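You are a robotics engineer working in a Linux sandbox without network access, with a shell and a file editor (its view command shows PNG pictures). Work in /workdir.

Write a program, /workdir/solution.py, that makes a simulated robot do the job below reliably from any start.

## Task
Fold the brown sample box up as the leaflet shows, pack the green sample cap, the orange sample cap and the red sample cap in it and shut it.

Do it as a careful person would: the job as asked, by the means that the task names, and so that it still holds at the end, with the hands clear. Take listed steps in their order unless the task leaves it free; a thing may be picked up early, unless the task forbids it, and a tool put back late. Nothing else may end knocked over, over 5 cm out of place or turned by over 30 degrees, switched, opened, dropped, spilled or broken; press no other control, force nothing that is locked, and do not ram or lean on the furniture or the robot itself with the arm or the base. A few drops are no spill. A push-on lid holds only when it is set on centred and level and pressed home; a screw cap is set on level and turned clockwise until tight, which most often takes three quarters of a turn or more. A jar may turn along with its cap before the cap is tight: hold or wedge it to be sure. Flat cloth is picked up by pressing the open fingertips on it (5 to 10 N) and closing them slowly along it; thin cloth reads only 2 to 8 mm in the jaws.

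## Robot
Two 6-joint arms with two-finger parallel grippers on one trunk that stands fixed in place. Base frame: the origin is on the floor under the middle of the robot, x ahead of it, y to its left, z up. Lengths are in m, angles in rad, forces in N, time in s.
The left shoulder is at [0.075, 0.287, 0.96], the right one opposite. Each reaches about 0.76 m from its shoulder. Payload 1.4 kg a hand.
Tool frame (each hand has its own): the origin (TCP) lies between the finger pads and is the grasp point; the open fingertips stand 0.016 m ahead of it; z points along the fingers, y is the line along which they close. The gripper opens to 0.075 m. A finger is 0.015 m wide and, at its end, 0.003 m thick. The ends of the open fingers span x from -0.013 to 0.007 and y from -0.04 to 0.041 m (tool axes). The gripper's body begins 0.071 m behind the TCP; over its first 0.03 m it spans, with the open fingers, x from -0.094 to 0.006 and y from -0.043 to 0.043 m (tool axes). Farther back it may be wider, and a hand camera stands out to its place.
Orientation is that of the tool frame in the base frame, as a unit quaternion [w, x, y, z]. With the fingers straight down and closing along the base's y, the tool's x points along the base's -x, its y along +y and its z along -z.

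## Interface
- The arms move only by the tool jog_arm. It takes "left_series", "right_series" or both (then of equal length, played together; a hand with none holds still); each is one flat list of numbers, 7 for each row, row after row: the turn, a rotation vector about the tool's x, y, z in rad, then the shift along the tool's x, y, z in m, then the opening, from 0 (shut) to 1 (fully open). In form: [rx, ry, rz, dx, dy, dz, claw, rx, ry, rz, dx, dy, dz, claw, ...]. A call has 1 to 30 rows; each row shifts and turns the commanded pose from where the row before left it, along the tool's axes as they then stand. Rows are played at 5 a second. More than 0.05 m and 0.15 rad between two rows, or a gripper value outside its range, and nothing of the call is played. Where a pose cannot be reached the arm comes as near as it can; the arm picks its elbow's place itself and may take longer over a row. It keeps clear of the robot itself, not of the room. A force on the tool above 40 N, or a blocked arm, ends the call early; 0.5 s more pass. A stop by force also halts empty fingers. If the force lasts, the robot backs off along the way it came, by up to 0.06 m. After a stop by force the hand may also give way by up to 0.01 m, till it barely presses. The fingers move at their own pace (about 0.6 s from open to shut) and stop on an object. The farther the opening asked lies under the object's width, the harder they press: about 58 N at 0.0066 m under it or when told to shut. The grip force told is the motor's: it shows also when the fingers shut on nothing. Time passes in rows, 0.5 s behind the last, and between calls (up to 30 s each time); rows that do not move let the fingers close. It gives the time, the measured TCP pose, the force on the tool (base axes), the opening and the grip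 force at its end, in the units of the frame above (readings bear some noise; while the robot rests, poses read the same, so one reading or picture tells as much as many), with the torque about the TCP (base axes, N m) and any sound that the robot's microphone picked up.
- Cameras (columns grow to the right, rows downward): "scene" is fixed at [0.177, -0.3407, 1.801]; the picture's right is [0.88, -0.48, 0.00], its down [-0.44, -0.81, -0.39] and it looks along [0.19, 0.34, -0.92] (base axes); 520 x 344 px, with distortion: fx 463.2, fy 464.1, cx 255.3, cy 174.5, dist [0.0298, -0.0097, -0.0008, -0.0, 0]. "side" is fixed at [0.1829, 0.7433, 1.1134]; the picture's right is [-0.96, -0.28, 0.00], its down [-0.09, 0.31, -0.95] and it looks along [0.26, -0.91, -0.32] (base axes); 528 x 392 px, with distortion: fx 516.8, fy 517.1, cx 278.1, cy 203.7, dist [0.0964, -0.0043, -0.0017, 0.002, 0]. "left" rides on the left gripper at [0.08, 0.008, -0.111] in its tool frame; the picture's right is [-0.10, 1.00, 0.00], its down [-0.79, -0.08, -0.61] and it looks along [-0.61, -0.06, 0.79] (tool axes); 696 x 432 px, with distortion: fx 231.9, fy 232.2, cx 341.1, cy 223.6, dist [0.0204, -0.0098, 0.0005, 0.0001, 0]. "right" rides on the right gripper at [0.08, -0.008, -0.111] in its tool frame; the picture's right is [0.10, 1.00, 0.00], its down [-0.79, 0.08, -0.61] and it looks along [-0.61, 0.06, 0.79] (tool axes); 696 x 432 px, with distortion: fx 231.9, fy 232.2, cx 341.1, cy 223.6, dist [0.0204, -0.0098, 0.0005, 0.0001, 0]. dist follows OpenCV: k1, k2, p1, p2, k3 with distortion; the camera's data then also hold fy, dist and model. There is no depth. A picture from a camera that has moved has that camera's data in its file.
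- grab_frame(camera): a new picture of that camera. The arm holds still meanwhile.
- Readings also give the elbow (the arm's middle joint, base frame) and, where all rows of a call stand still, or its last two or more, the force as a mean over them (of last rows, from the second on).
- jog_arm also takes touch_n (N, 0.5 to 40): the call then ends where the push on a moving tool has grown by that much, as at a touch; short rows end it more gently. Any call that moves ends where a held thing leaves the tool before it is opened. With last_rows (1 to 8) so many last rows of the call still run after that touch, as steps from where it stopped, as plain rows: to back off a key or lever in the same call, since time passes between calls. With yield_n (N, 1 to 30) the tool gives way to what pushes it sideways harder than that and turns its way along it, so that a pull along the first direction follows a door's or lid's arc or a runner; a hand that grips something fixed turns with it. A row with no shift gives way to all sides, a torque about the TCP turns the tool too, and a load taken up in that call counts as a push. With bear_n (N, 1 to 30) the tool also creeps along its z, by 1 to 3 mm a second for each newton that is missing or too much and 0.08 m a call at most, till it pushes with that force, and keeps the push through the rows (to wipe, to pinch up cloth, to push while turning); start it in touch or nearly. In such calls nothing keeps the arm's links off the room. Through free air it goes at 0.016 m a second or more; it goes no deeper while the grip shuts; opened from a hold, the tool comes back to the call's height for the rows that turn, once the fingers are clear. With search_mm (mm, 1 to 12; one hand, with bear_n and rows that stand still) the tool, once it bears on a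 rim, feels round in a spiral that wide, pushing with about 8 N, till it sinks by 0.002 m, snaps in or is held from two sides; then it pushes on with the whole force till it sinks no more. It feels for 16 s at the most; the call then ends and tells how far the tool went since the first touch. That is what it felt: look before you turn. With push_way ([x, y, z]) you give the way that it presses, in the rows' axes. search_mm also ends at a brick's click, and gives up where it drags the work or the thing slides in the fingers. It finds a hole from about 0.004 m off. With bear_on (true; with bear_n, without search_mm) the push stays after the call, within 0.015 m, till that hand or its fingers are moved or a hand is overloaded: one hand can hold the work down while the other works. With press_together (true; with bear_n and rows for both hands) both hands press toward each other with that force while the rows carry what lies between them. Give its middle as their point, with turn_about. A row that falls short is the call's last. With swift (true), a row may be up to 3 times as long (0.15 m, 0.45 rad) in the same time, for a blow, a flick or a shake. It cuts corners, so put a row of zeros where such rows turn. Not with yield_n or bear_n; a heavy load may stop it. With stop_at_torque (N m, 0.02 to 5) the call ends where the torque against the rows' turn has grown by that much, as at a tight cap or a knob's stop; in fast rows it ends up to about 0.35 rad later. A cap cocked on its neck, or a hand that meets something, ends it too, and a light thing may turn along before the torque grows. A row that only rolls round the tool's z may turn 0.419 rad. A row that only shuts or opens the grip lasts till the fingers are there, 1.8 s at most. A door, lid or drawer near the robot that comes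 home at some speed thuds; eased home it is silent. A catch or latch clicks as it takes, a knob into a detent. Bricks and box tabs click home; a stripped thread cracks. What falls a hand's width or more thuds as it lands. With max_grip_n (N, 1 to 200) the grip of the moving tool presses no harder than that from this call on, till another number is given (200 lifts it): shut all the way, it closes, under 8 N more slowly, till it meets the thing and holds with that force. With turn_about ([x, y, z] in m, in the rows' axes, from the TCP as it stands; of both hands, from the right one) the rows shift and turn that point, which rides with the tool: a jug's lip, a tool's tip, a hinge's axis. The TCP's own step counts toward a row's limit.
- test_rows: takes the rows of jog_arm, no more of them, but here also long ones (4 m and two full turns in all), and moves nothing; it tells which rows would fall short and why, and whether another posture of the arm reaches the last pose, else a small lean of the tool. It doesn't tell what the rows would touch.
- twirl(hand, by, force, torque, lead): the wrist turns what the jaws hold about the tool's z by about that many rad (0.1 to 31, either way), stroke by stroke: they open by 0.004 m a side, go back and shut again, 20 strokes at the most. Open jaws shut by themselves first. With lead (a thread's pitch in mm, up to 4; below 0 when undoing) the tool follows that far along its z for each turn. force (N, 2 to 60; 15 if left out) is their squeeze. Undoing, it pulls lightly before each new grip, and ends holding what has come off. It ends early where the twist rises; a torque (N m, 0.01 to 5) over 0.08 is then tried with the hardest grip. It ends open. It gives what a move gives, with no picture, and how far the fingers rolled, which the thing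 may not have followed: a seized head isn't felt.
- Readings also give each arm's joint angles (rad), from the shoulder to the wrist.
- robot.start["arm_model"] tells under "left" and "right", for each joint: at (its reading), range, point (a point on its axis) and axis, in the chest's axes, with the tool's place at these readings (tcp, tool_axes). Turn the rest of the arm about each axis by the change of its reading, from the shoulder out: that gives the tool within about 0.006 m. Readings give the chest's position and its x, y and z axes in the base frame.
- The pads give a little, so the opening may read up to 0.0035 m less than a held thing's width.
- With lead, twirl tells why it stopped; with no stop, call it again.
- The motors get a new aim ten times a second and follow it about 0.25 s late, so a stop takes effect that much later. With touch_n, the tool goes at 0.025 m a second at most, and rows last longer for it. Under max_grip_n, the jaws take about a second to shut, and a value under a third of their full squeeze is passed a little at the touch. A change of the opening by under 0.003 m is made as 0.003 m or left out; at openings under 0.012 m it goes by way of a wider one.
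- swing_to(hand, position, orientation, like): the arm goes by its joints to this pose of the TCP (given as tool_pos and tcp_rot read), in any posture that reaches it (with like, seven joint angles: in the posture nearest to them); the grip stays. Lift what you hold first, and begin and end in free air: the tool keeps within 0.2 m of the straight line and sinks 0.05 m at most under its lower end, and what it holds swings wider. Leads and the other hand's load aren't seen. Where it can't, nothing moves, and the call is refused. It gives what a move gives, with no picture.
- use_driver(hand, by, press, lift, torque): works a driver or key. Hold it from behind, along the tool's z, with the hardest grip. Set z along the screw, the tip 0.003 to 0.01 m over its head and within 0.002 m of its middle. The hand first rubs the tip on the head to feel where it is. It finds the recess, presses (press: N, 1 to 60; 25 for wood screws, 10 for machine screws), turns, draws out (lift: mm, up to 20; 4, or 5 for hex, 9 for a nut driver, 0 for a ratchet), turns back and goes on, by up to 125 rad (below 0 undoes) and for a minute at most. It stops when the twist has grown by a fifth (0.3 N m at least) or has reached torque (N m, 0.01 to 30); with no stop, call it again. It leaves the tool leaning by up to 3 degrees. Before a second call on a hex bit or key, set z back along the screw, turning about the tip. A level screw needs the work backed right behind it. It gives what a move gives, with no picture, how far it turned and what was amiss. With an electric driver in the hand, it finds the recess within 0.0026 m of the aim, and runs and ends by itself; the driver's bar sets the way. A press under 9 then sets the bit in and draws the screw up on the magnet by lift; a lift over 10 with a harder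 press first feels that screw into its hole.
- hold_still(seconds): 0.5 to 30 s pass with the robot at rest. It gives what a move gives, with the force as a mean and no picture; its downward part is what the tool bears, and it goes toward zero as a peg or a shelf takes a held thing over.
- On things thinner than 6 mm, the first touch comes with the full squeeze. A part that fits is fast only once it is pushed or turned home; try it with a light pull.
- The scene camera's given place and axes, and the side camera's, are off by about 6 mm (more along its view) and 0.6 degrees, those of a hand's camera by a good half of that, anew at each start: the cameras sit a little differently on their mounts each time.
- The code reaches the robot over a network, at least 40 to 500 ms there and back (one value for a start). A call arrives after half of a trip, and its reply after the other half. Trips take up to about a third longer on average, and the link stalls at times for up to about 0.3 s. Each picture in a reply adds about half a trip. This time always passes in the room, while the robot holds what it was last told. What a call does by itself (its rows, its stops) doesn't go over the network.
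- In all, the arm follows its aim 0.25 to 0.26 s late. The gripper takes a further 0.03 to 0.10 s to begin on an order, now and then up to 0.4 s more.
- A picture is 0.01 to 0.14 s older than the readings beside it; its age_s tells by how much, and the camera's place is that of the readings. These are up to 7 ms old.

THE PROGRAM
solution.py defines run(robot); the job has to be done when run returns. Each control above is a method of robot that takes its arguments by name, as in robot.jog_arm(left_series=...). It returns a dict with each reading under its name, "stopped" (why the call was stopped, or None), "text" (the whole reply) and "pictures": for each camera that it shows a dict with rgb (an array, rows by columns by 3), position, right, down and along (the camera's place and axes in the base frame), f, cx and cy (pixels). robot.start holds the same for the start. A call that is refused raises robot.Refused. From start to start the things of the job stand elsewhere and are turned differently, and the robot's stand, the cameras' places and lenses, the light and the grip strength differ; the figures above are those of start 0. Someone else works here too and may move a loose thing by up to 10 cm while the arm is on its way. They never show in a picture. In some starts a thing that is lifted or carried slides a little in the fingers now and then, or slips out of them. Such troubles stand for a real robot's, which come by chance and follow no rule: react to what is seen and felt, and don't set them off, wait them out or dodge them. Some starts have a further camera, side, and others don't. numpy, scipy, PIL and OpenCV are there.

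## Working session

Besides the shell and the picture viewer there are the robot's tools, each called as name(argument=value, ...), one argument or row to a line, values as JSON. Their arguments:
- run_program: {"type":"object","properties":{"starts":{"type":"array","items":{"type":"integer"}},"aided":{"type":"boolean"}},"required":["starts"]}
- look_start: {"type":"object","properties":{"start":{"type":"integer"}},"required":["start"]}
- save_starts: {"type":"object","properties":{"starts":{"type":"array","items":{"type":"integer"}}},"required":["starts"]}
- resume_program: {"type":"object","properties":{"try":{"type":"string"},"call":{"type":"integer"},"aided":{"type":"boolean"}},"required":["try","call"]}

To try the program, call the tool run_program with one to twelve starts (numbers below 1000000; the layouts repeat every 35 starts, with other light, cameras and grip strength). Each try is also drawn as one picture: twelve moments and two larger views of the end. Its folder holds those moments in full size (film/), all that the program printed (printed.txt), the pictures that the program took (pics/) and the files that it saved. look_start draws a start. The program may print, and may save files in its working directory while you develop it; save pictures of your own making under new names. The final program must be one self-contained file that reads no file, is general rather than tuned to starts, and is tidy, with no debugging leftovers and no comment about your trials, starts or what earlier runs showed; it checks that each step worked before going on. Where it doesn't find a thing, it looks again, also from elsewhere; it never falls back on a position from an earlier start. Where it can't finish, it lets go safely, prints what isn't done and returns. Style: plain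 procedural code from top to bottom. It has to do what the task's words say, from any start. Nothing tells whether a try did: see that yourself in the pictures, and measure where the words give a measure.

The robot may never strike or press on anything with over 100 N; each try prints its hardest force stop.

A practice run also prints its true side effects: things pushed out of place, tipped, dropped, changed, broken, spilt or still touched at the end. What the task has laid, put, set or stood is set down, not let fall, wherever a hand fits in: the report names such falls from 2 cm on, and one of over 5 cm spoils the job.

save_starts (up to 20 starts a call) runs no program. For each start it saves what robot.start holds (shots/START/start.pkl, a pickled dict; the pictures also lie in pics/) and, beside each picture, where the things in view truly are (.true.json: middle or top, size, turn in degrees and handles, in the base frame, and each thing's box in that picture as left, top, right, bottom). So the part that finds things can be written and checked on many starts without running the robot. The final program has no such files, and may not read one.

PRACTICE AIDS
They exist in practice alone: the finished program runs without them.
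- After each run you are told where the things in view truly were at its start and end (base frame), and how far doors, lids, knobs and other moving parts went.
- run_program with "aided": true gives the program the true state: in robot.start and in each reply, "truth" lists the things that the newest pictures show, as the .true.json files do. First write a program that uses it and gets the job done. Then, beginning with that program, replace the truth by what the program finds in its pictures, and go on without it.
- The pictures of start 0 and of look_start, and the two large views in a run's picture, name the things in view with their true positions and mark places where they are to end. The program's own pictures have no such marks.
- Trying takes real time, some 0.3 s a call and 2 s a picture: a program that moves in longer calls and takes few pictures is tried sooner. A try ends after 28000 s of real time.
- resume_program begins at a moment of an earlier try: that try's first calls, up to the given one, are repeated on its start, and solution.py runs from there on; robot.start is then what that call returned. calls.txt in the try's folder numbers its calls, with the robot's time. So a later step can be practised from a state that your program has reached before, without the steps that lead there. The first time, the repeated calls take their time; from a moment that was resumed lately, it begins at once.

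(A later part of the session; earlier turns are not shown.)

```bash
cd /workdir; ls; cat lib1.py; cat exp/e7.py
```

```text
cal.py
exp
fit0.py
geo.py
kin.py
last.sh
lib0.py
lib1.py
mk.sh
mont.py
out.txt
pics
runs
shots
solution.py
start0
t.py
v
vis.py
import numpy as np, cv2, json, pickle
from scipy.spatial.transform import Rotation as Rot
from scipy.optimize import least_squares
from scipy.ndimage import map_coordinates, gaussian_filter1d
np.set_printoptions(precision=4, suppress=True, linewidth=200)
OUT=open('out.txt','w')
def P(*a): print(*a,file=OUT,flush=True)
def rv(v): return Rot.from_rotvec(np.asarray(v,float)).as_matrix()
def q2m(q): return Rot.from_quat([q[1],q[2],q[3],q[0]]).as_matrix()
def m2q(R):
    x,y,z,w=Rot.from_matrix(R).as_quat(); return [float(w),float(x),float(y),float(z)]
def lg(R): return Rot.from_matrix(R).as_rotvec()
RD=np.diag([-1.,1,-1])
def Rz(a): c,s=np.cos(a),np.sin(a); return np.array([[c,-s,0],[s,c,0],[0,0,1]])
def Ry(a): c,s=np.cos(a),np.sin(a); return np.array([[c,0,s],[0,1,0],[-s,0,c]])
def Rx(a): c,s=np.cos(a),np.sin(a); return np.array([[1,0,0],[0,c,-s],[0,s,c]])
D=np.radians
R0=np.array([[0,0,1.],[0,1,0],[-1,0,0]])
LO=np.array([-2.58,-1.535,0.035,-1.535,0.035,-2.059]); HI=np.array([3.01,2.059,3.054,1.535,3.106,2.059])
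def ik(h,p,R):
    s=1 if h=='left' else -1
    W=np.asarray(p)-R@[0.044,0,0.1663]-[0.06,0.3*s,0.96]
    a1=np.arctan2(W[1],W[0]); M=Rz(-a1)@R@R0.T
    a5=np.arcsin(np.clip(M[1,0],-1,1)); phi=np.arctan2(-M[2,0],M[0,0]); a6=np.arctan2(-M[1,2],M[1,1])
    r=np.hypot(W[0],W[1])-0.02-0.074*np.cos(phi); z=W[2]+0.074*np.sin(phi)
    l1,l2=0.264,np.hypot(0.245,0.06); d=np.hypot(r,z)
    c=(d*d-l1*l1-l2*l2)/(2*l1*l2)
    if abs(c)>1: return None
    e=np.arccos(c); q2=np.arctan2(r,z)-np.arctan2(l2*np.sin(e),l1+l2*np.cos(e)); q3=e+np.arctan2(0.06,0.245)
    return np.array([-s*a1,q2,q3,phi-q2-q3+np.pi/2,np.pi/2+s*a5,-s*a6])
def margin(h,p,R):
    q=ik(h,p,R)
    if q is None: return -1
    return min(np.min(q-LO),np.min(HI-q),q[2]-0.24)
def fk(h,q):
    s=1 if h=='left' else -1
    R=Rz(-s*q[0]); p=np.array([0.06,0.3*s,0.96])+R@[0.02,0,0]
    R=R@Ry(q[1]); p=p+R@[0,0,0.264]
    R=R@Ry(q[2]-np.pi/2); p=p+R@[0.245,0,0.06]
    R=R@Ry(q[3]); p=p+R@[0.074,0,0]
    R=R@Rz(s*(q[4]-np.pi/2))@Rx(-s*q[5])@R0
    return p+R@[0.044,0,0.1663],R
def ori(yaw,pitch=0,roll=0):
    "fingers down, camera looking toward yaw; pitch>0 points the fingers toward yaw; roll about the heading"
    return Rz(D(yaw))@Rx(D(roll))@Ry(-D(pitch))@RD
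HANDS=('left','right'); SG={'left':1,'right':-1}
BAND=D([0.35,1.3,1.05,0.9,0.8,0.7]); BIAS=D([0,-0.1,-0.15,0,0,0])
TIP=np.array([0.001,0,0.016])
CAMR={'left':rv([-0.4963,-0.5477,1.6016]),'right':rv([-0.5335,-0.4838,1.4154])}
CAMP={'left':np.array([0.0804,0.0078,-0.111]),'right':np.array([0.0804,-0.0079,-0.111])}
class S: pass
LOG=[]
def joints(h): return np.delete(S.r[h+'_joint angles'],2)
def init(robot):
    S.robot=robot; S.r=robot.start; S.cmd={}; S.claw={}; S.qd={}; S.dir={}; S.dq={}; S.off={}; S.aim={}; S.mount={}; S.F={h:np.zeros(3) for h in HANDS}
    for h in HANDS:
        S.cmd[h]=(np.array(S.r[h+'_tool_pos']), q2m(S.r[h+'_tcp_rot'])); S.claw[h]=min(1,S.r[h+'_gripper_width']/0.075)
        S.qd[h]=joints(h); S.dir[h]=np.zeros(6); S.dq[h]=np.zeros(6); S.off[h]=np.zeros(3); S.mount[h]=np.zeros(6); S.aim[h]=true(h)
    S.box=np.zeros(3)
def true(h,q=None):
    p,R=fk(h,(joints(h) if q is None else q)+S.dq[h]); return p+S.off[h]+R@TIP,R
def solve(h,p,R):
    q=ik(h,p-R@TIP-S.off[h],R)
    if q is None: raise RuntimeError(f'{h} out of reach {p}')
    q=q-S.dq[h]
    if np.any(q<LO+0.03) or np.any(q>HI-0.03) or q[2]<0.3: raise RuntimeError(f'{h} joint limit {p} {np.degrees(q)}')
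    return q
def row(h,qc,claw):
    p0,Ra=S.cmd[h]; p,R=fk(h,qc); d=Ra.T@(p-p0); w=lg(Ra.T@R)
    k=min(1,0.049/max(np.linalg.norm(d),1e-9),0.148/max(np.linalg.norm(w),1e-9)); d*=k; w*=k
    S.cmd[h]=(p0+Ra@d,Ra@rv(w)); S.claw[h]=claw
    return [float(x) for x in (*w,*d,claw)]
KP=np.array([80,80,80,10,10,10.])
def qrow(h,q,claw,F):
    d=q-S.qd[h]; S.dir[h]=np.clip(S.dir[h]+d/D(0.15),-1,1); S.qd[h]=q
    return row(h,q+BAND*S.dir[h]+BIAS+(jac(h,q,TIP)[:3].T@F/KP if F.any() else 0),claw)
def play(rows,**kw):
    N=len(next(iter(rows.values())))
    for i in range(0,N,30):
        S.r=S.robot.jog_arm(**{h+'_series':sum(r[i:i+30],[]) for h,r in rows.items()},**kw)
        extra=[l for l in S.r['text'].split('\n') if not l.startswith(('left_','right_','t:','chest','left joints','right joints'))]
        LOG.append(({h:ik(h,*S.cmd[h]) for h in HANDS},{k:v for k,v in S.r.items() if k!='pictures'})); pickle.dump(LOG,open('log.pkl','wb'))
        if extra or S.r['stopped']: P('  !!',S.r['t'],S.r['stopped'],extra)
def path(W,step=0.025,astep=0.11,hold=1,fstep=5,**kw):
    """W: hand -> list of (tip, R, claw, force); None keeps the value"""
    full={}
    for h,w in W.items():
        cur=(*S.aim[h],S.claw[h],S.F[h]); full[h]=[cur]
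        for e in w:
            e=tuple(e)+(None,)*(4-len(e))
            cur=tuple(c if x is None else x for x,c in zip(e,cur)); full[h].append((np.asarray(cur[0],float),cur[1],cur[2],np.asarray(cur[3],float)*np.ones(3)))
    qs={h:[] for h in W}
    for k in range(len(next(iter(W.values())))):
        n=max(max(np.linalg.norm(f[k+1][0]-f[k][0])/step,np.linalg.norm(lg(f[k][1].T@f[k+1][1]))/astep,np.linalg.norm(f[k+1][3]-f[k][3])/fstep) for f in full.values()); n=max(1,int(np.ceil(n-1e-6)))
        for h,f in full.items():
            (p0,Ra,c0,F0),(p1,Rb,c1,F1)=f[k],f[k+1]; w=lg(Ra.T@Rb)
            qs[h]+=[(solve(h,p0+(p1-p0)*i/n,Ra@rv(w*i/n)),c1,F0+(F1-F0)*i/n) for i in range(1,n+1)]
    rows={h:[qrow(h,*e) for e in qs[h]+qs[h][-1:]*hold] for h in W}
    for h in W: S.aim[h]=full[h][-1][:2]; S.F[h]=full[h][-1][3]
    play(rows,**kw)
def go(h,p=None,R=None,c=None,F=None,**kw): path({h:[(p,R,c,F)]},**kw)
def V(u,v,z): return Rz(S.box[2])@np.array([u,v,z],float)
def grab(c):
    S.last=S.robot.grab_frame(camera=c); return S.last['pictures'][c]
def B(u,v,z=0):
    "box frame, mm, z above the table"
    return np.r_[S.box[:2],0.74]+Rz(S.box[2])@np.array([u,v,z])/1000
def inB(p): return Rz(-S.box[2])@(p-np.r_[S.box[:2],0.74])*1000
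def O(yaw,pitch=0,roll=0): return Rz(S.box[2])@ori(yaw,pitch,roll)
GEO={'front wall':(-87.4,0),'back wall':(87.1,0),'inner wall':(-134.5,0),'left back ear':(86.6,121.9),'right back ear':(86.6,-121.9),'left front ear':(-89,122),'right front ear':(-89,-122),'left side':(0,122.1),'right side':(0,-122.1),'wall top':(-111.2,0),'lid':(169.3,0),'left lid wing':(171.7,112.3),'right lid wing':(171.7,-112.3)}
PIV={'front wall':(-66.7,0),'back wall':(66.6,0),'left side':(0,101.5),'right side':(0,-101.5)}
def truebox(truth):
    A=[(0,0) for t in truth if t['name']=='brown sample box'];Bb=[t['centre'][:2] for t in truth if t['name']=='brown sample box']
    for t in truth:
        n=t['name'][17:]
        if n in PIV: A.append(PIV[n]);Bb.append(t['pivot'][:2])
    if len(A)<2: return None
    A=np.array(A)/1e3;Bb=np.array(Bb); a=A-A.mean(0);b=Bb-Bb.mean(0)
    y=np.arctan2((a[:,0]*b[:,1]-a[:,1]*b[:,0]).sum(),(a*b).sum())
    return np.r_[Bb.mean(0)-Rz(y)[:2,:2]@A.mean(0),y]
def short(n): return ''.join(w[0] for w in n.split()).upper() if ' ' in n else n
def st(tag,*hs,r=None):
    T=(r or S.r).get('truth',[]); s=f"{tag:10s} t{S.r['t']:.0f}"
    for h in hs:
        p,R=true(h); s+=f" {h[0]}{np.round(inB(p),1)} e{np.round(inB(p)-inB(S.aim[h][0]),1)} r{np.round(np.degrees(lg(R@S.aim[h][1].T)),1)} w{S.r[h+'_gripper_width']*1e3:.0f} F{np.round(S.r.get(h+'_mean force',S.r[h+'_force']))}"
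    s+=' '+' '.join(f"{short(t['name'][17:])}{t['now']:.0f}" for t in sorted(T,key=lambda t:t['name']) if 'now' in t and abs(t['now'])>0.5)
    b=truebox(T)
    if b is not None:
        bx=[t for t in T if t['name']=='brown sample box']
        s+=f" box{np.round(inB(np.r_[b[:2],0])[:2])} {np.degrees(b[2]-S.box[2]):.1f}"+(f" z{bx[0]['centre'][2]*1e3-741:.0f} tilt{bx[0]['tilt']}" if bx and (bx[0]['tilt'] or bx[0]['centre'][2]>0.7425) else '')
    P(s)
def cal0():
    S.dq={'left':D([0.16,0.15,1.33,-2.16,-0.1,2.39]),'right':D([-0.07,0.27,0.93,-4.23,-1.04,-0.59])}
    S.off={'left':np.array([1.4,2.3,5.8])/1e3,'right':np.array([-7,-1.1,3.1])/1e3}
    for h in HANDS: S.aim[h]=true(h)
def jac(h,q,pt=np.zeros(3)):
    p,R=fk(h,q); J=np.zeros((6,6))
    for j in range(6):
        p1,R1=fk(h,q+1e-5*np.eye(6)[j]); J[:3,j]=(p1+R1@pt-p-R@pt)/1e-5; J[3:,j]=lg(R1@R.T)/1e-5
    return J
def run(robot):
    init(robot); cal0(); S.box=truebox(robot.start['truth'])
    path({'left':[(B(0,152,40),O(0,0,-15),0)],'right':[(B(0,-20,40),O(70,20),0)]},hold=3)
    path({'right':[(B(0,-20,2),),(None,None,None,V(0,0,-14))]},hold=2,step=0.01); st('hold','right')
    h='left'
    go(h,B(0,150,0),step=0.01,hold=2); st('down',h)
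    go(h,B(0,145,0),F=V(0,-2,-1),hold=2); st('in',h)
    go(h,B(0,145,0),F=V(0,-8,0),hold=2); st('push',h)
    def arc(a,r=43.5,fn=8,ft=2.5):
        c,s=np.cos(D(a)),np.sin(D(a)); return (B(0,101.5+r*c,r*s),None,None,V(0,-fn*c-ft*s,-fn*s+ft*c))
    for a in (4,8,14,20,28,36,45):
        path({h:[arc(a,ft=min(3,a*0.25))]},hold=2,step=0.003); st(f'a{a}',h)
    grab('left'); grab('side')
    go(h,S.aim[h][0]+V(0,0.02,0),F=0,hold=2,step=0.005); st('off',h); grab('left')
    go(h,hold=20); st('wait',h)
    go(h,B(0,160,3),O(0,0,-30),hold=2); st('low',h)
    for v,z in ((145,3),(135,3),(125,5),(115,10),(108,25),(104,32)):
        go(h,B(0,v,z),hold=2,step=0.005); st(f'v{v}',h)
    go(h,B(0,140,32),hold=2,step=0.01); st('off',h); grab('left')
    for v in (95,85,75):
        go(h,B(0,v,30),hold=2,step=0.01); st(f'v{v}',h)
        go(h,B(0,140,32),hold=2,step=0.01); st('off',h)
    go(h,hold=20); st('wait',h);grab('left'); grab('side')
```

```bash
cd /workdir; ls start0 start0/pics runs runs/009; cat vis.py; cat fit0.py; cat cal.py; cat geo.py
```

```text
runs:
003_start0
004_start0
005_start0
005_start17
005_start5
006_start0
007_start0
008_start0
009_start0

start0:
pics

start0/pics:
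000_left.json
000_left.png
000_right.json
000_right.png
000_scene.json
000_scene.png
000_side.json
000_side.png
import numpy as np, cv2, json
from PIL import Image
def loadpic(f):
    f=f.replace('.png','')
    d=json.load(open(f+'.json')); d={k:(np.array(v) if isinstance(v,list) else v) for k,v in d.items()}
    d['rgb']=np.array(Image.open(f+'.png').convert('RGB')); return d
def campose(pic):
    R=np.array([pic['right'],pic['down'],pic['along']]).T
    U,_,Vt=np.linalg.svd(R); return np.array(pic['position'],float),U@Vt
def project(pic,P,pose=None):
    p,R=pose or campose(pic)
    X=(np.asarray(P)-p)@R; z=np.maximum(X[...,2],1e-3); x=X[...,0]/z; y=X[...,1]/z
    k1,k2,p1,p2,k3=pic['dist']; r2=np.minimum(x*x+y*y,4); g=1+k1*r2+k2*r2*r2+k3*r2**3
    return np.stack([pic['f']*(x*g+2*p1*x*y+p2*(r2+2*x*x))+pic['cx'],pic['fy']*(y*g+p1*(r2+2*y*y)+2*p2*x*y)+pic['cy']],-1)
def ortho(pic,c,yaw,z=0.743,res=0.0005,ur=(-0.18,0.29),vr=(-0.17,0.17),pose=None):
    u,v=np.meshgrid(np.arange(*ur,res),np.arange(vr[1],vr[0],-res))
    P=np.stack([c[0]+u*np.cos(yaw)-v*np.sin(yaw),c[1]+u*np.sin(yaw)+v*np.cos(yaw),0*u+z],-1)
    m=project(pic,P,pose).astype(np.float32)
    return cv2.remap(pic['rgb'],m[...,0],m[...,1],cv2.INTER_CUBIC)
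from vis import *
from scipy.spatial.transform import Rotation as Rot
from scipy.optimize import least_squares
from scipy.ndimage import map_coordinates, gaussian_filter1d
HALF=[(-154.5,0),(-154.5,38.5),(-157.5,40.5),(-157.5,72.5),(-154.5,74.5),(-154.5,97),(-114.5,97),None,(-116,104.5),(-116,131),(-100,141),(-63.2,141),(-63.2,142.5),(63.2,142.5),(63.2,141),(92,141),(110,130.5),(110,104.5),None,(117,107.5),(127,118.5),(137,124.5),(149,129.5),(210.5,129.5),(222,97),(230.5,97),(230.5,91),(262.7,80),(262.7,0)]
def samples(step=4):
    P=[];N=[]
    for a,b in zip(HALF[:-1],HALF[1:]):
        if a is None or b is None: continue
        a=np.array(a,float);b=np.array(b,float);L=np.linalg.norm(b-a)
        if L<6: continue
        t=(b-a)/L;n=np.array([-t[1],t[0]])
        for s in np.linspace(2,L-2,max(2,int(L/step))):
            for m in (1,-1):
                P.append((a+t*s)*[1,m]);N.append(n*[1,m])
    return np.array(P)/1000,np.array(N)
def toworld(P,c,yaw,z):
    return np.stack([c[0]+P[...,0]*np.cos(yaw)-P[...,1]*np.sin(yaw),c[1]+P[...,0]*np.sin(yaw)+P[...,1]*np.cos(yaw),0*P[...,0]+z],-1)
def feat(pic):
    I=cv2.GaussianBlur(pic['rgb'].astype(np.float32),(0,0),0.7)
    return I
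def fitcam(pic,c,yaw,pose=None,rs=(16,10,6,4,3,3)):
    P,N=samples(); I=feat(pic); p0,R0=pose or campose(pic)
    W=toworld(P,c,yaw,0.743); W2=toworld(P+N*0.001,c,yaw,0.743); T=toworld(P+N[:,::-1]*[1,-1]*0.001,c,yaw,0.743)
    F=(I[...,0]-I[...,1])/(I.mean(2)+40)
    L=I.mean(2)
    x=np.zeros(6)
    def pz(x): return p0+x[:3],Rot.from_rotvec(x[3:]).as_matrix()@R0
    for r in rs:
        a=project(pic,W,pz(x)); t=project(pic,T,pz(x))-a; n=t[:,::-1]*[1,-1]; n/=np.linalg.norm(n,axis=1,keepdims=True)+1e-9
        n*=np.sign(((project(pic,W2,pz(x))-a)*n).sum(1))[:,None]
        s=np.arange(-r-3,r+3.01,0.5); Q=a[:,None]+n[:,None]*s[None,:,None]
        f=map_coordinates(F,[Q[...,1],Q[...,0]],order=1,cval=np.nan); l=map_coordinates(L,[Q[...,1],Q[...,0]],order=1,cval=np.nan)
        g=-gaussian_filter1d(f,2,axis=1,order=1)[:,6:-6]; ok=np.isfinite(g).all(1); g=np.nan_to_num(g); k=g.argmax(1)
        ok&=(g.max(1)>0.006)&(k>0)&(k<g.shape[1]-1)&(np.nan_to_num(l[:,0])>80)&(np.nan_to_num(l[:,-1])>80)
        tgt=a+n*s[6:-6][k][:,None]
        res=lambda x: np.r_[((project(pic,W[ok],pz(x))-tgt[ok])*n[ok]).sum(1),x[:3]/0.02,x[3:]/0.1]
        sol=least_squares(res,x,loss='soft_l1',f_scale=max(0.5,r/6),x_scale=0.01); x=sol.x
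    return pz(x),np.median(np.abs(sol.fun)),ok.sum()
if __name__=='__main__':
    import glob
    c=(0.378,0.014);yaw=np.radians(2.1)
    O=[];M=[]
    for f in sorted(glob.glob('runs/004_start0/pics/*.png')):
        pic=loadpic(f); pose,e,n=fitcam(pic,c,yaw); p0,R0=campose(pic)
        print(f[-13:],n,round(e,2),np.round((pose[0]-p0)*1e3,1),np.round(np.degrees(Rot.from_matrix(pose[1]@R0.T).as_rotvec()),2))
        if any(k in f for k in('037','040','042','045','047','000_left')):
            o=ortho(pic,c,yaw,pose=pose,res=0.0005)
            for m in(1,-1):
              for a,b in zip(HALF[:-1],HALF[1:]):
                if a and b and m==1: cv2.line(o,(int((a[0]+180)*2*16),int((170-m*a[1])*2*16)),(int((b[0]+180)*2*16),int((170-m*b[1])*2*16)),(255,0,0),1,shift=4)
            O.append(o)
    Image.fromarray(np.vstack([np.hstack(O[:2]),np.hstack(O[2:4]),np.hstack(O[4:6])])).save('v/m.png')
exec(open('lib0.py').read())
from fit0 import *
import fit0
GEO={'front wall':(-87.4,0),'back wall':(87.1,0),'inner wall':(-134.5,0),'left back ear':(86.6,121.9),'right back ear':(86.6,-121.9),'left front ear':(-89,122),'right front ear':(-89,-122),'left side':(0,122.1),'right side':(0,-122.1),'wall top':(-111.2,0),'lid':(169.3,0),'left lid wing':(171.7,112.3),'right lid wing':(171.7,-112.3)}
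def truepose(truth):
    A=[(0,0)];B=[t['centre'][:2] for t in truth if t['name']=='brown sample box']
    for t in truth:
        n=t['name'][17:]
        if n in GEO: A.append(GEO[n]);B.append(t['centre'][:2])
    A=np.array(A)/1e3;B=np.array(B); a=A-A.mean(0);b=B-B.mean(0)
    y=np.arctan2((a[:,0]*b[:,1]-a[:,1]*b[:,0]).sum(),(a*b).sum())
    return B.mean(0)-Rz(y)[:2,:2]@A.mean(0),y
def matches(pic,c,yaw,pose,r):
    P,N=samples(); I=feat(pic)
    W=toworld(P,c,yaw,0.743); W2=toworld(P+N*0.001,c,yaw,0.743); T=toworld(P+N[:,::-1]*[1,-1]*0.001,c,yaw,0.743)
    F=(I[...,0]-I[...,1])/(I.mean(2)+40); L=I.mean(2)
    a=project(pic,W,pose); t=project(pic,T,pose)-a; n=t[:,::-1]*[1,-1]; n/=np.linalg.norm(n,axis=1,keepdims=True)+1e-9
    n*=np.sign(((project(pic,W2,pose)-a)*n).sum(1))[:,None]
    s=np.arange(-r-3,r+3.01,0.5); Q=a[:,None]+n[:,None]*s[None,:,None]
    f=map_coordinates(F,[Q[...,1],Q[...,0]],order=1,cval=np.nan); l=map_coordinates(L,[Q[...,1],Q[...,0]],order=1,cval=np.nan)
    g=-gaussian_filter1d(f,2,axis=1,order=1)[:,6:-6]; ok=np.isfinite(g).all(1); g=np.nan_to_num(g); k=g.argmax(1)
    ok&=(g.max(1)>0.006)&(k>0)&(k<g.shape[1]-1)&(np.nan_to_num(l[:,0])>80)&(np.nan_to_num(l[:,-1])>80)&(((W-pose[0])@pose[1])[:,2]>0.03)
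    k=np.clip(k,1,g.shape[1]-2); i=np.arange(len(k)); d=0.25*(g[i,k+1]-g[i,k-1])/np.maximum(2*g[i,k]-g[i,k+1]-g[i,k-1],1e-9)
    tgt=a+n*(s[6:-6][k]+np.clip(d,-.5,.5))[:,None]
    return W[ok],tgt[ok],n[ok]
CAMR={'left':rv([-0.4963,-0.5477,1.6016]),'right':rv([-0.5335,-0.4838,1.4154])}
CAMP={'left':np.array([0.0804,0.0078,-0.111]),'right':np.array([0.0804,-0.0079,-0.111])}
if __name__=='__main__':
  for st in (0,17,5):
    start,log=pickle.load(open(f'runs/005_start{st}/log.pkl','rb')); c,yaw=truepose(start['truth'])
    for h in ('left','right'):
        L=[(np.delete(r[h+'_joint angles'],2),pic,r) for hh,r,pic,cmd in log if hh==h and pic is not None]
        # joints at picture time from the camera pose
        Qs=[]
        for q,pic,r in L:
            p,R=campose(pic); Rt=R@CAMR[h].T; Qs.append(ik(h,p-Rt@CAMP[h],Rt))
        def pose(x,q):
            p,R=fk(h,q+x[:6]); return p+R@(CAMP[h]+x[6:9])+x[12:15],R@rv(x[9:12])@CAMR[h]
        x=np.zeros(15); sig=np.r_[[0.03]*6,[0.003]*3,[0.005]*3,[0.002]*3]
        for rr in (25,15,8,5):
            M=[matches(pic,c,yaw,pose(x,q),rr) for q,(_,pic,_) in zip(Qs,L)]
            f=lambda x: np.concatenate([((project(pic,W,pose(x,q))-t)*n).sum(1)*0.2 for q,(_,pic,_),(W,t,n) in zip(Qs,L,M)]+[x/sig])
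            sol=least_squares(f,x,loss='soft_l1',f_scale=rr/25,x_scale=sig); x=sol.x
        print(st,h,'dq',np.round(np.degrees(x[:6]),2),'mount',np.round(x[6:9]*1e3,1),np.round(np.degrees(x[9:12]),2),'base',np.round(x[12:]*1e3,1),'res px',np.round(np.median(np.abs(sol.fun))*5,2))
        out=[]
        for q,(_,pic,_) in zip(Qs,L):
            p0,Rc=pose(x,q); y=np.zeros(6); pz=lambda y:(p0+y[:3],rv(y[3:])@Rc)
            for rr in (8,5,3,3):
                W,t,n=matches(pic,c,yaw,pz(y),rr)
                sol=least_squares(lambda y: np.r_[((project(pic,W,pz(y))-t)*n).sum(1),y[:3]/0.01,y[3:]/0.03],y,loss='soft_l1',f_scale=0.5,x_scale=0.01); y=sol.x
            pt,Rt=fk(h,q+x[:6]); tip=pt+Rt@[0,0,0.016]; d=y[:3]+np.cross(y[3:],tip-p0)
            out.append(np.r_[d*1e3,np.degrees(y[3:]),len(W),np.median(np.abs(sol.fun))])
        out=np.array(out); print('   tip resid rms mm/deg',np.round(np.sqrt((out[out[:,6]>120,:6]**2).mean(0)),2),'px',np.round(np.median(out[:,7]),2), 'read-true tip', np.round(np.mean([(fk(h,q+x[:6])[0]+x[12:]-fk(h,q)[0])*1e3 for q in Qs],0),1), np.round(np.std([(fk(h,q+x[:6])[0]-fk(h,q)[0])*1e3 for q in Qs],0),1))
import json,glob,pickle
import numpy as np
from collections import defaultdict
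acc=defaultdict(lambda: defaultdict(list))
for i in range(35):
    T={}
    for f in glob.glob(f'shots/{i}/pics/*.true.json'):
        for t in json.load(open(f))['things']:
            if t['name']!='sample cap': T[t['name']]=t
    b=T['brown sample box']
    c=np.array(b['centre'])
    # refine yaw from pivots
    try:
        l=np.array(T['brown sample box left side']['pivot']); r=np.array(T['brown sample box right side']['pivot'])
    except KeyError: continue
    v=(l-r)/np.linalg.norm(l-r); u=np.array([v[1],-v[0],0])
    R=np.array([u,v,[0,0,1]])
    for n,t in T.items():
        for k in ('centre','pivot','top'):
            if k in t: acc[n][k].append(R@(np.array(t[k])-c))
        if 'handles' in t: acc[n]['handle'].append(R@(np.array(t['handles'][0])-c))
        if 'axis' in t: acc[n]['axis'].append(R@np.array(t['axis'])/1000)
        if 'shut_open' in t: acc[n]['so'].append(np.array(t['shut_open']+[t['now']])/1000)
for n in sorted(acc):
    print(n,{k:np.round(np.mean(v,0)*1000,1).tolist() for k,v in acc[n].items()},len(acc[n]['centre']))ls: cannot access 'runs/009': No such file or directory
```

View /workdir/start0/pics/000_scene.png

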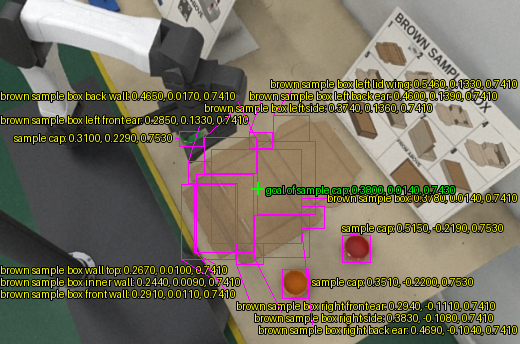

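View /workdir/start0/pics/000_side.png

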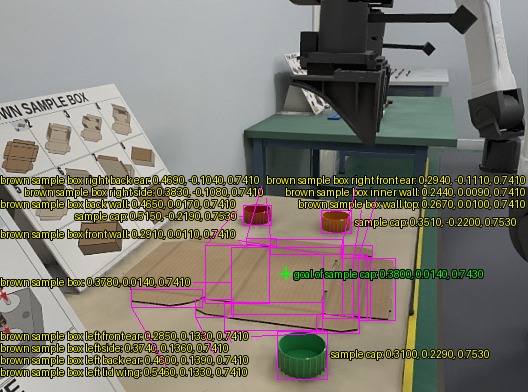

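View /workdir/start0/pics/000_left.png

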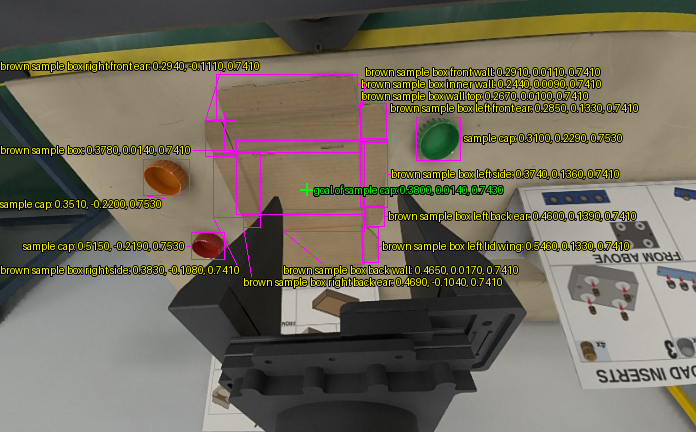

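```bash
cd /workdir; ls runs/009_start0 runs/009_start0/pics; cat runs/008_start0/out.txt; cat runs/009_start0/out.txt; cat exp/e6.py
```

```text
runs/009_start0:
calls.txt
film
film.png
log.pkl
out.txt
pics
printed.txt
solution.py

runs/009_start0/pics:
000_left.json
000_left.png
000_right.json
000_right.png
000_scene.json
000_scene.png
000_side.json
000_side.png
017_left.json
017_left.png
018_side.json
018_side.png
021_left.json
021_left.png
034_left.json
034_left.png
046_left.json
046_left.png
047_side.json
047_side.png
press      t6 r[ -69.5 -187.1   -4.7] e[-9.5 -2.1 15.3] r[-0.8  2.2 -0.5] w0 F[-1. -1. 18.]  box[-0. -0.] 0.0
k          t8 r[ -68.6 -187.5   -4.1] e[-11.7   3.1  25.2] r[ 0.1  3.9 -0.1] w0 F[-4. -0. 19.]  box[-0. -0.] 0.0
k          t10 r[ -68.2 -185.6   -3.9] e[-11.   -6.   17.4] r[-1.5  2.5  0. ] w0 F[-3. -3.  4.]  box[-0. -0.] 0.0
k          t12 r[ -65.  -189.2   -3.9] e[-13.1   7.3  14.4] r[ 1.   3.2 -0.1] w0 F[-1.  3.  3.]  box[-0. -0.] 0.0
k          t14 r[ -67.2 -186.7   -4.5] e[-2.4 -0.  25. ] r[ 0.4  1.2 -0.1] w0 F[ 3. -2. 15.]  box[-0. -0.] 0.0
k          t16 r[ -52.  -182.7   -1.1] e[ 5.3  5.2 12.9] r[ 0.8 -1.3 -0.2] w0 F[-3. -2.  2.]  box[-0. -0.] 0.0
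k          t17 r[ -50.3 -183.1   -5. ] e[ 5.3  4.7 22.9] r[ 0.1 -0.7 -0.1] w0 F[ 2.  2. 21.]  box[-0. -0.] 0.0
k          t19 r[ -50.2 -180.1   -4.1] e[ 9.8 -4.4 10.9] r[-1.7 -2.   0.1] w0 F[ 2. -2.  4.]  box[-0. -0.] 0.0
k          t21 r[ -49.7 -183.3   -4.1] e[ 8.2  5.6 19.6] r[ 1.3 -1.9 -0.2] w0 F[ 3.  2. 10.]  box[-0. -0.] 0.0
k          t23 r[ -50.9 -180.5   -4.5] e[18.8 -3.9 12.9] r[-1.6 -3.3  0.4] w0 F[ 0. -3. 10.]  box[-0. -0.] 0.0
k          t24 r[ -49.3 -183.7   -4. ] e[14.9  9.5 18.8] r[ 2.1 -2.8  0. ] w0 F[ 2.  3. 11.]  box[-0. -0.] 0.0
k          t26 r[ -50.  -183.2   -4.9] e[12.6  9.  23.7] r[ 1.7 -1.1  0.6] w0 F[-4. -0. 20.]  box[-0. -0.] 0.0
k          t28 r[ -51.8 -180.6   -5.2] e[15.  -6.5 19. ] r[-1.9 -1.7  0.9] w0 F[-1. -5. 16.]  box[-0. -0.] 0.0
k          t30 r[ -50.9 -181.2   -4.9] e[10.1 -7.2 17.1] r[-2.1 -1.1  0.3] w0 F[-2. -4. 13.]  box[-0. -0.] 0.0
k          t31 r[ -47.9 -183.8   -4.8] e[ 1.4  2.6 13.1] r[0.  0.2 0.1] w0 F[-2.  1.  4.]  box[-0. -0.] 0.0
press      t38 r[  49.2 -186.2   -4. ] e[-10.8  -1.2  16. ] r[0.3 2.6 0.2] w0 F[-7. -3. 18.]  box[0. 0.] -0.1
k          t39 r[  49.9 -184.9   -3. ] e[-8.2 -5.7 15.6] r[-0.1  2.1 -1.5] w0 F[-4. -5. 15.]  box[0. 0.] -0.1
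k          t41 r[  51.  -184.3   -4.2] e[-19.7 -10.1  25.6] r[-1.6  5.4 -1.8] w0 F[-15.  -8.  27.]  box[0. 0.] -0.1
k          t43 r[  50.2 -183.5   -2.7] e[ -1.8 -10.1  13. ] r[-1.8  1.  -2.2] w0 F[-2. -4. 12.]  box[0. 0.] -0.1
k          t44 r[  51.  -183.9   -4.1] e[-16.7  -8.8  21.6] r[-1.1  5.5 -1.8] w0 F[-15.  -7.  26.]  box[0. 0.] -0.1
k          t46 r[  49.9 -183.9   -3.1] e[ 0.7 -4.9 17.1] r[-0.   0.9 -1.2] w0 F[-1. -2. 11.]  box[0. 0.] -0.1
k          t48 r[  51.3 -186.5   -4.1] e[-14.9  -1.5  11. ] r[-0.3  4.2 -1. ] w0 F[-10.  -2.  14.]  box[0. 0.] -0.1
k          t50 r[  50.6 -186.4   -3.2] e[-5.6  0.1 11.3] r[ 0.4  1.6 -0.6] w0 F[-1. -2. 10.]  box[0. 0.] -0.1
k          t52 r[  51.2 -186.1   -3.8] e[-17.8   5.8  24.2] r[ 2.4  5.3 -0.3] w0 F[-13.  -4.  24.]  box[0. 0.] -0.1
k          t53 r[  51.5 -184.9   -4. ] e[-16.   -1.1  21.4] r[ 0.9  4.4 -1.3] w0 F[-9. -5. 16.]  box[0. 0.] -0.1
k          t55 r[  51.8 -185.2   -3.6] e[-19.1   3.3  17.5] r[ 1.5  5.  -0.9] w0 F[-4. -2. 14.]  box[0. 0.] -0.1
k          t57 r[  51.1 -184.1   -3.1] e[-7.  -9.  26.2] r[-0.5  2.3 -1.7] w0 F[-6. -6. 22.]  box[0. 0.] -0.1
k          t58 r[  50.6 -185.5   -2.8] e[ 2.5  2.2 26. ] r[ 1.9  0.  -0.9] w0 F[-6. -3. 19.]  box[0. 0.] -0.1
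k          t60 r[  52.8 -187.2   -3.4] e[-17.5   7.1  12.8] r[ 2.2  4.5 -0.7] w0 F[-11.  -2.  16.]  box[0. 0.] -0.1
k          t62 r[  51.2 -183.8   -2.9] e[ -9.  -10.3  14.7] r[-1.   2.4 -1.9] w0 F[-2. -5. 13.]  box[0. 0.] -0.1
hold       t69 r[ -6.5 -43.3  -0.1] e[-6.5 -3.3 17.9] r[-1.   1.2 -0.6] w0 F[-3. -3. 14.]  box[-0. -0.] 0.0
z10        t71 l[ -3.3 152.6   6.1] e[-3.3  2.6 -3.9] r[ 0.2  0.5 -0.2] w0 F[-0. -1.  1.]  box[0. 0.] -0.0
z2         t73 l[ -2.8 152.4  -0.2] e[-2.8  2.4 -2.2] r[ 0.1  0.3 -0.2] w0 F[ 0. -1.  2.]  box[0. 0.] -0.0
z-4        t74 l[ -2.7 152.   -3.4] e[-2.7  2.   0.6] r[ 0.   0.3 -0.3] w0 F[ 0. -1.  5.]  box[0. 0.] -0.0
v142       t76 l[ -2.8 143.4  -2.7] e[-2.8  1.4  0.3] r[ 0.3  0.3 -0.1] w0 F[-4.  3.  1.]  box[0. 0.] -0.2
v134       t77 l[ -2.6 142.3  -2.8] e[-2.6  8.3  0.2] r[ 1.3  0.5 -0.1] w0 F[-4.  4.  2.]  box[0. 0.] -0.2
v126       t79 l[ -2.3 142.6  -2.5] e[-2.3 16.6  0.5] r[ 2.9  0.9 -0.2] w0 F[-4.  6.  2.]  box[0. 0.] -0.2
v118       t80 l[ -2.2 141.2  -2.2] e[-2.2 23.2  0.8] r[ 4.3  0.8 -0.3] w0 F[-4.  8.  3.]  box[0. 0.] -0.2
z-1        t82 l[ -1.7 141.3  -1.6] e[-1.7 23.3 -0.6] r[ 4.3  0.7 -0.3] w0 F[ 1.  5. -2.]  box[0. 0.] -0.2
z1         t84 l[ -1.8 141.3  -1.1] e[-1.8 23.3 -2.1] r[ 4.4  0.8 -0.2] w0 F[-0.  6. -3.] LS1 box[0. 0.] -0.2
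z3         t85 l[ -1.7 141.7  -0.4] e[-1.7 23.7 -3.4] r[ 4.5  0.8 -0.2] w0 F[ 0.  6. -3.] LS2 box[0. 0.] -0.2
z5         t86 l[ -1.9 141.8   0.8] e[-1.9 23.8 -4.2] r[ 4.6  1.  -0.2] w0 F[ 0.  7. -4.] LS4 box[0. 0.] -0.2
z8         t88 l[ -2.6 141.3   3. ] e[-2.6 23.3 -5. ] r[ 4.7  1.1 -0.2] w0 F[ 1.  4. -5.] LS7 box[0. 0.] -0.2
z12        t89 l[ -1.6 140.8   5.9] e[-1.6 22.8 -6.1] r[ 4.6  0.9 -0.2] w0 F[ 1.  5. -6.] LS10 box[0. 0.] -0.2
z16        t91 l[ -0.  119.   18.5] e[-0.   1.   2.5] r[ 0.9  0.1 -0.4] w0 F[ 0. -1. -2.]  box[0. 0.] -0.2
z22        t93 l[  0.8 117.4  21.6] e[ 0.8 -0.6 -0.4] r[ 0.5 -0.  -0.1] w0 F[-0. -0. -3.]  box[0. 0.] -0.2
z30        t94 l[  0.6 117.4  29.8] e[ 0.6 -0.6 -0.2] r[ 0.4 -0.1 -0.1] w0 F[-0.  1. -3.]  box[0. 0.] -0.2
off        t96 l[ -1.7 164.   45.1] e[-1.7  4.   0.1] r[0.5 0.6 0.2] w0 F[ 4. -2. -1.]  box[0. 0.] -0.2
hold       t9 r[ -3.9 -23.1   1.6] e[-3.9 -3.1 -0.4] r[-0.7  0.6  0.2] w0 F[ 0. -1. 19.]  box[ 0. -0.] 0.0
down       t11 l[ -3.4 149.8   0. ] e[-3.4 -0.2  0. ] r[-0.   0.6  0.1] w0 F[0. 1. 2.]  box[ 0. -0.] 0.0
in         t12 l[  0.3 141.6  -0.2] e[ 0.3 -3.4 -0.2] r[-0.8 -0.1 -0.3] w0 F[-4.  3.  2.]  box[ 0. -0.] 0.0
push       t14 l[  0.2 139.9   0.1] e[ 0.2 -5.1  0.1] r[-1.1 -0.1 -0.3] w0 F[-5.  9.  1.]  box[ 0. -0.] 0.0
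a4         t16 l[  1.7 139.4   4.1] e[ 1.7 -5.5  1.1] r[-1.2 -0.4 -0.3] w0 F[-0.  8. -4.] LS4 box[-0. -0.] -0.1
a8         t18 l[  2.7 105.2  22.4] e[  2.7 -39.4  16.3] r[-8.1 -0.8 -1. ] w0 F[-0.  1. -2.] LS1 box[-0. -0.] -0.1
a14        t19 l[  5.7 101.5  26.7] e[  5.7 -42.2  16.2] r[-8.7 -1.3 -0.9] w0 F[-0.  1. -2.] LS1 box[-0. -0.] -0.1
a20        t21 l[  6.7 101.1  28.4] e[  6.7 -41.3  13.5] r[-8.8 -1.5 -0.8] w0 F[-0.  1. -2.] LS1 box[-0. -0.] -0.1
a28        t23 l[  7.6 101.1  31.4] e[  7.6 -38.8  11. ] r[-8.7 -1.7 -0.8] w0 F[ 0.  1. -2.] LS1 box[-0. -0.] -0.1
a36        t25 l[ 6.  97.4 35.2] e[  6.  -39.3   9.6] r[-8.4 -1.4 -0.8] w0 F[ 0.  1. -2.] LS1 box[-0. -0.] -0.1
a45        t27 l[ 5.3 98.1 36.1] e[  5.3 -34.1   5.3] r[-7.3 -1.3 -0.9] w0 F[-1.  0. -3.] LS1 box[-0. -0.] -0.1
off        t30 l[ -5.5 149.   32.3] e[-5.5 -3.2  1.5] r[-1.1  0.9 -0.3] w0 F[ 4. -1. -2.] LS1 box[ 0. -0.] 0.0
wait       t36 l[ -6.2 150.   32.4] e[-6.2 -2.3  1.6] r[-1.   1.1 -0.3] w0 F[ 2. -1. -2.] LS1 box[ 0. -0.] 0.0
low        t38 l[ -3.2 163.3   0.1] e[-3.2  3.3 -2.9] r[0.3 0.7 0.1] w0 F[-0.  0.  2.] LS1 box[ 0. -0.] 0.0
v145       t39 l[ -3.4 145.7   1.3] e[-3.4  0.7 -1.7] r[-0.   0.6 -0.1] w0 F[-3.  1.  2.] LS1 box[0. 0.] -0.0
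v135       t41 l[  1.5 140.1   1.8] e[ 1.5  5.1 -1.2] r[0.6 0.4 0.5] w0 F[-4.  4.  4.]  box[0. 0.] -0.0
v125       t43 l[  1.7 139.8   2.5] e[ 1.7 14.8 -2.5] r[2.4 0.8 0.5] w0 F[-2.  7.  3.]  box[ 0. -0.] -0.2
v115       t45 l[  1.1 139.    2.9] e[ 1.1 24.  -7.1] r[5.3 0.6 0.8] w0 F[ 1.  7. -1.]  box[ 0. -0.] -0.2
v108       t47 l[  3.3 112.   22.5] e[ 3.3  4.  -2.5] r[ 1.5 -0.1  0.4] w0 F[-0.  0. -2.]  box[ 0. -0.] -0.2
v104       t49 l[  2.5 107.9  29.2] e[ 2.5  3.9 -2.8] r[ 1.4 -0.1  0.2] w0 F[-0.  1. -2.]  box[ 0. -0.] -0.2
off        t51 l[ -1.4 141.4  30.9] e[-1.4  1.4 -1.1] r[ 0.3  0.5 -0.4] w0 F[ 4. -1. -2.]  box[ 0. -0.] -0.2
v95        t54 l[ 2.9 94.9 29.8] e[ 2.9 -0.1 -0.2] r[ 0.1 -0.2  0.1] w0 F[-4.  1.  1.]  box[ 0. -0.] -0.2
off        t56 l[ -2.1 139.8  30.9] e[-2.1 -0.2 -1.1] r[0.1 0.5 0. ] w0 F[ 4. -1. -2.]  box[0. 0.] -0.2
v85        t58 l[ 1.5 84.3 29.9] e[ 1.5 -0.7 -0.1] r[ 0.  -0.4 -0.1] w0 F[-4.  2.  2.]  box[0. 0.] -0.2
off        t61 l[ -1.5 141.1  31.1] e[-1.5  1.1 -0.9] r[ 0.2  0.6 -0.3] w0 F[ 4. -0. -2.]  box[0. 0.] -0.2
v75        t64 l[ 1.4 75.4 29.8] e[ 1.4  0.4 -0.2] r[ 0.1 -0.2 -0.2] w0 F[-4.  2.  2.]  box[0. 0.] -0.2
off        t66 l[ -1.2 140.1  30.5] e[-1.2  0.1 -1.5] r[ 0.2  0.5 -0.2] w0 F[ 4. -0. -2.]  box[0. 0.] -0.2
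wait       t71 l[ -1.5 141.   30.6] e[-1.5  1.  -1.4] r[ 0.2  0.5 -0.1] w0 F[ 4. -1. -2.]  box[0. 0.] -0.2
def run(robot):
    init(robot); cal0(); S.box=truebox(robot.start['truth'])
    rng=np.random.default_rng(0)
    h='right'
    for p,R in ((B(-60,-185,0),O(20,0)),(B(60,-185,0),O(50,30))):
        go(h,p+[0,0,0.05],R,0,hold=2); go(h,p+[0,0,-0.02],hold=2); st('press',h)
        for k in range(14):
            go(h,p+[0,0,-0.022]+rng.uniform(-1,1,3)*[0.012,0.012,0.008],R@rv(rng.uniform(-1,1,3)*0.06),hold=3); st('k',h)
        go(h,p+[0,0,0.05],R)
    path({'left':[(B(0,150,60),O(0,0,0),0)],'right':[(B(0,-40,60),O(70,20),0)]},hold=3)
    go('right',B(0,-40,-18),hold=2); st('hold','right')
    h='left'
    for z in (10,2,-4): go(h,B(0,150,z),hold=2); st(f'z{z}',h)
    for v in (142,134,126,118):
        go(h,B(0,v,-3),hold=2); st(f'v{v}',h)
    grab('left')
    for z in (-1,1,3,5,8,12,16,22,30):
        go(h,B(0,118,z),hold=1); st(f'z{z}',h)
        if z in (5,16): grab('left')
    go('left',B(0,160,45),hold=2); st('off','left')
```

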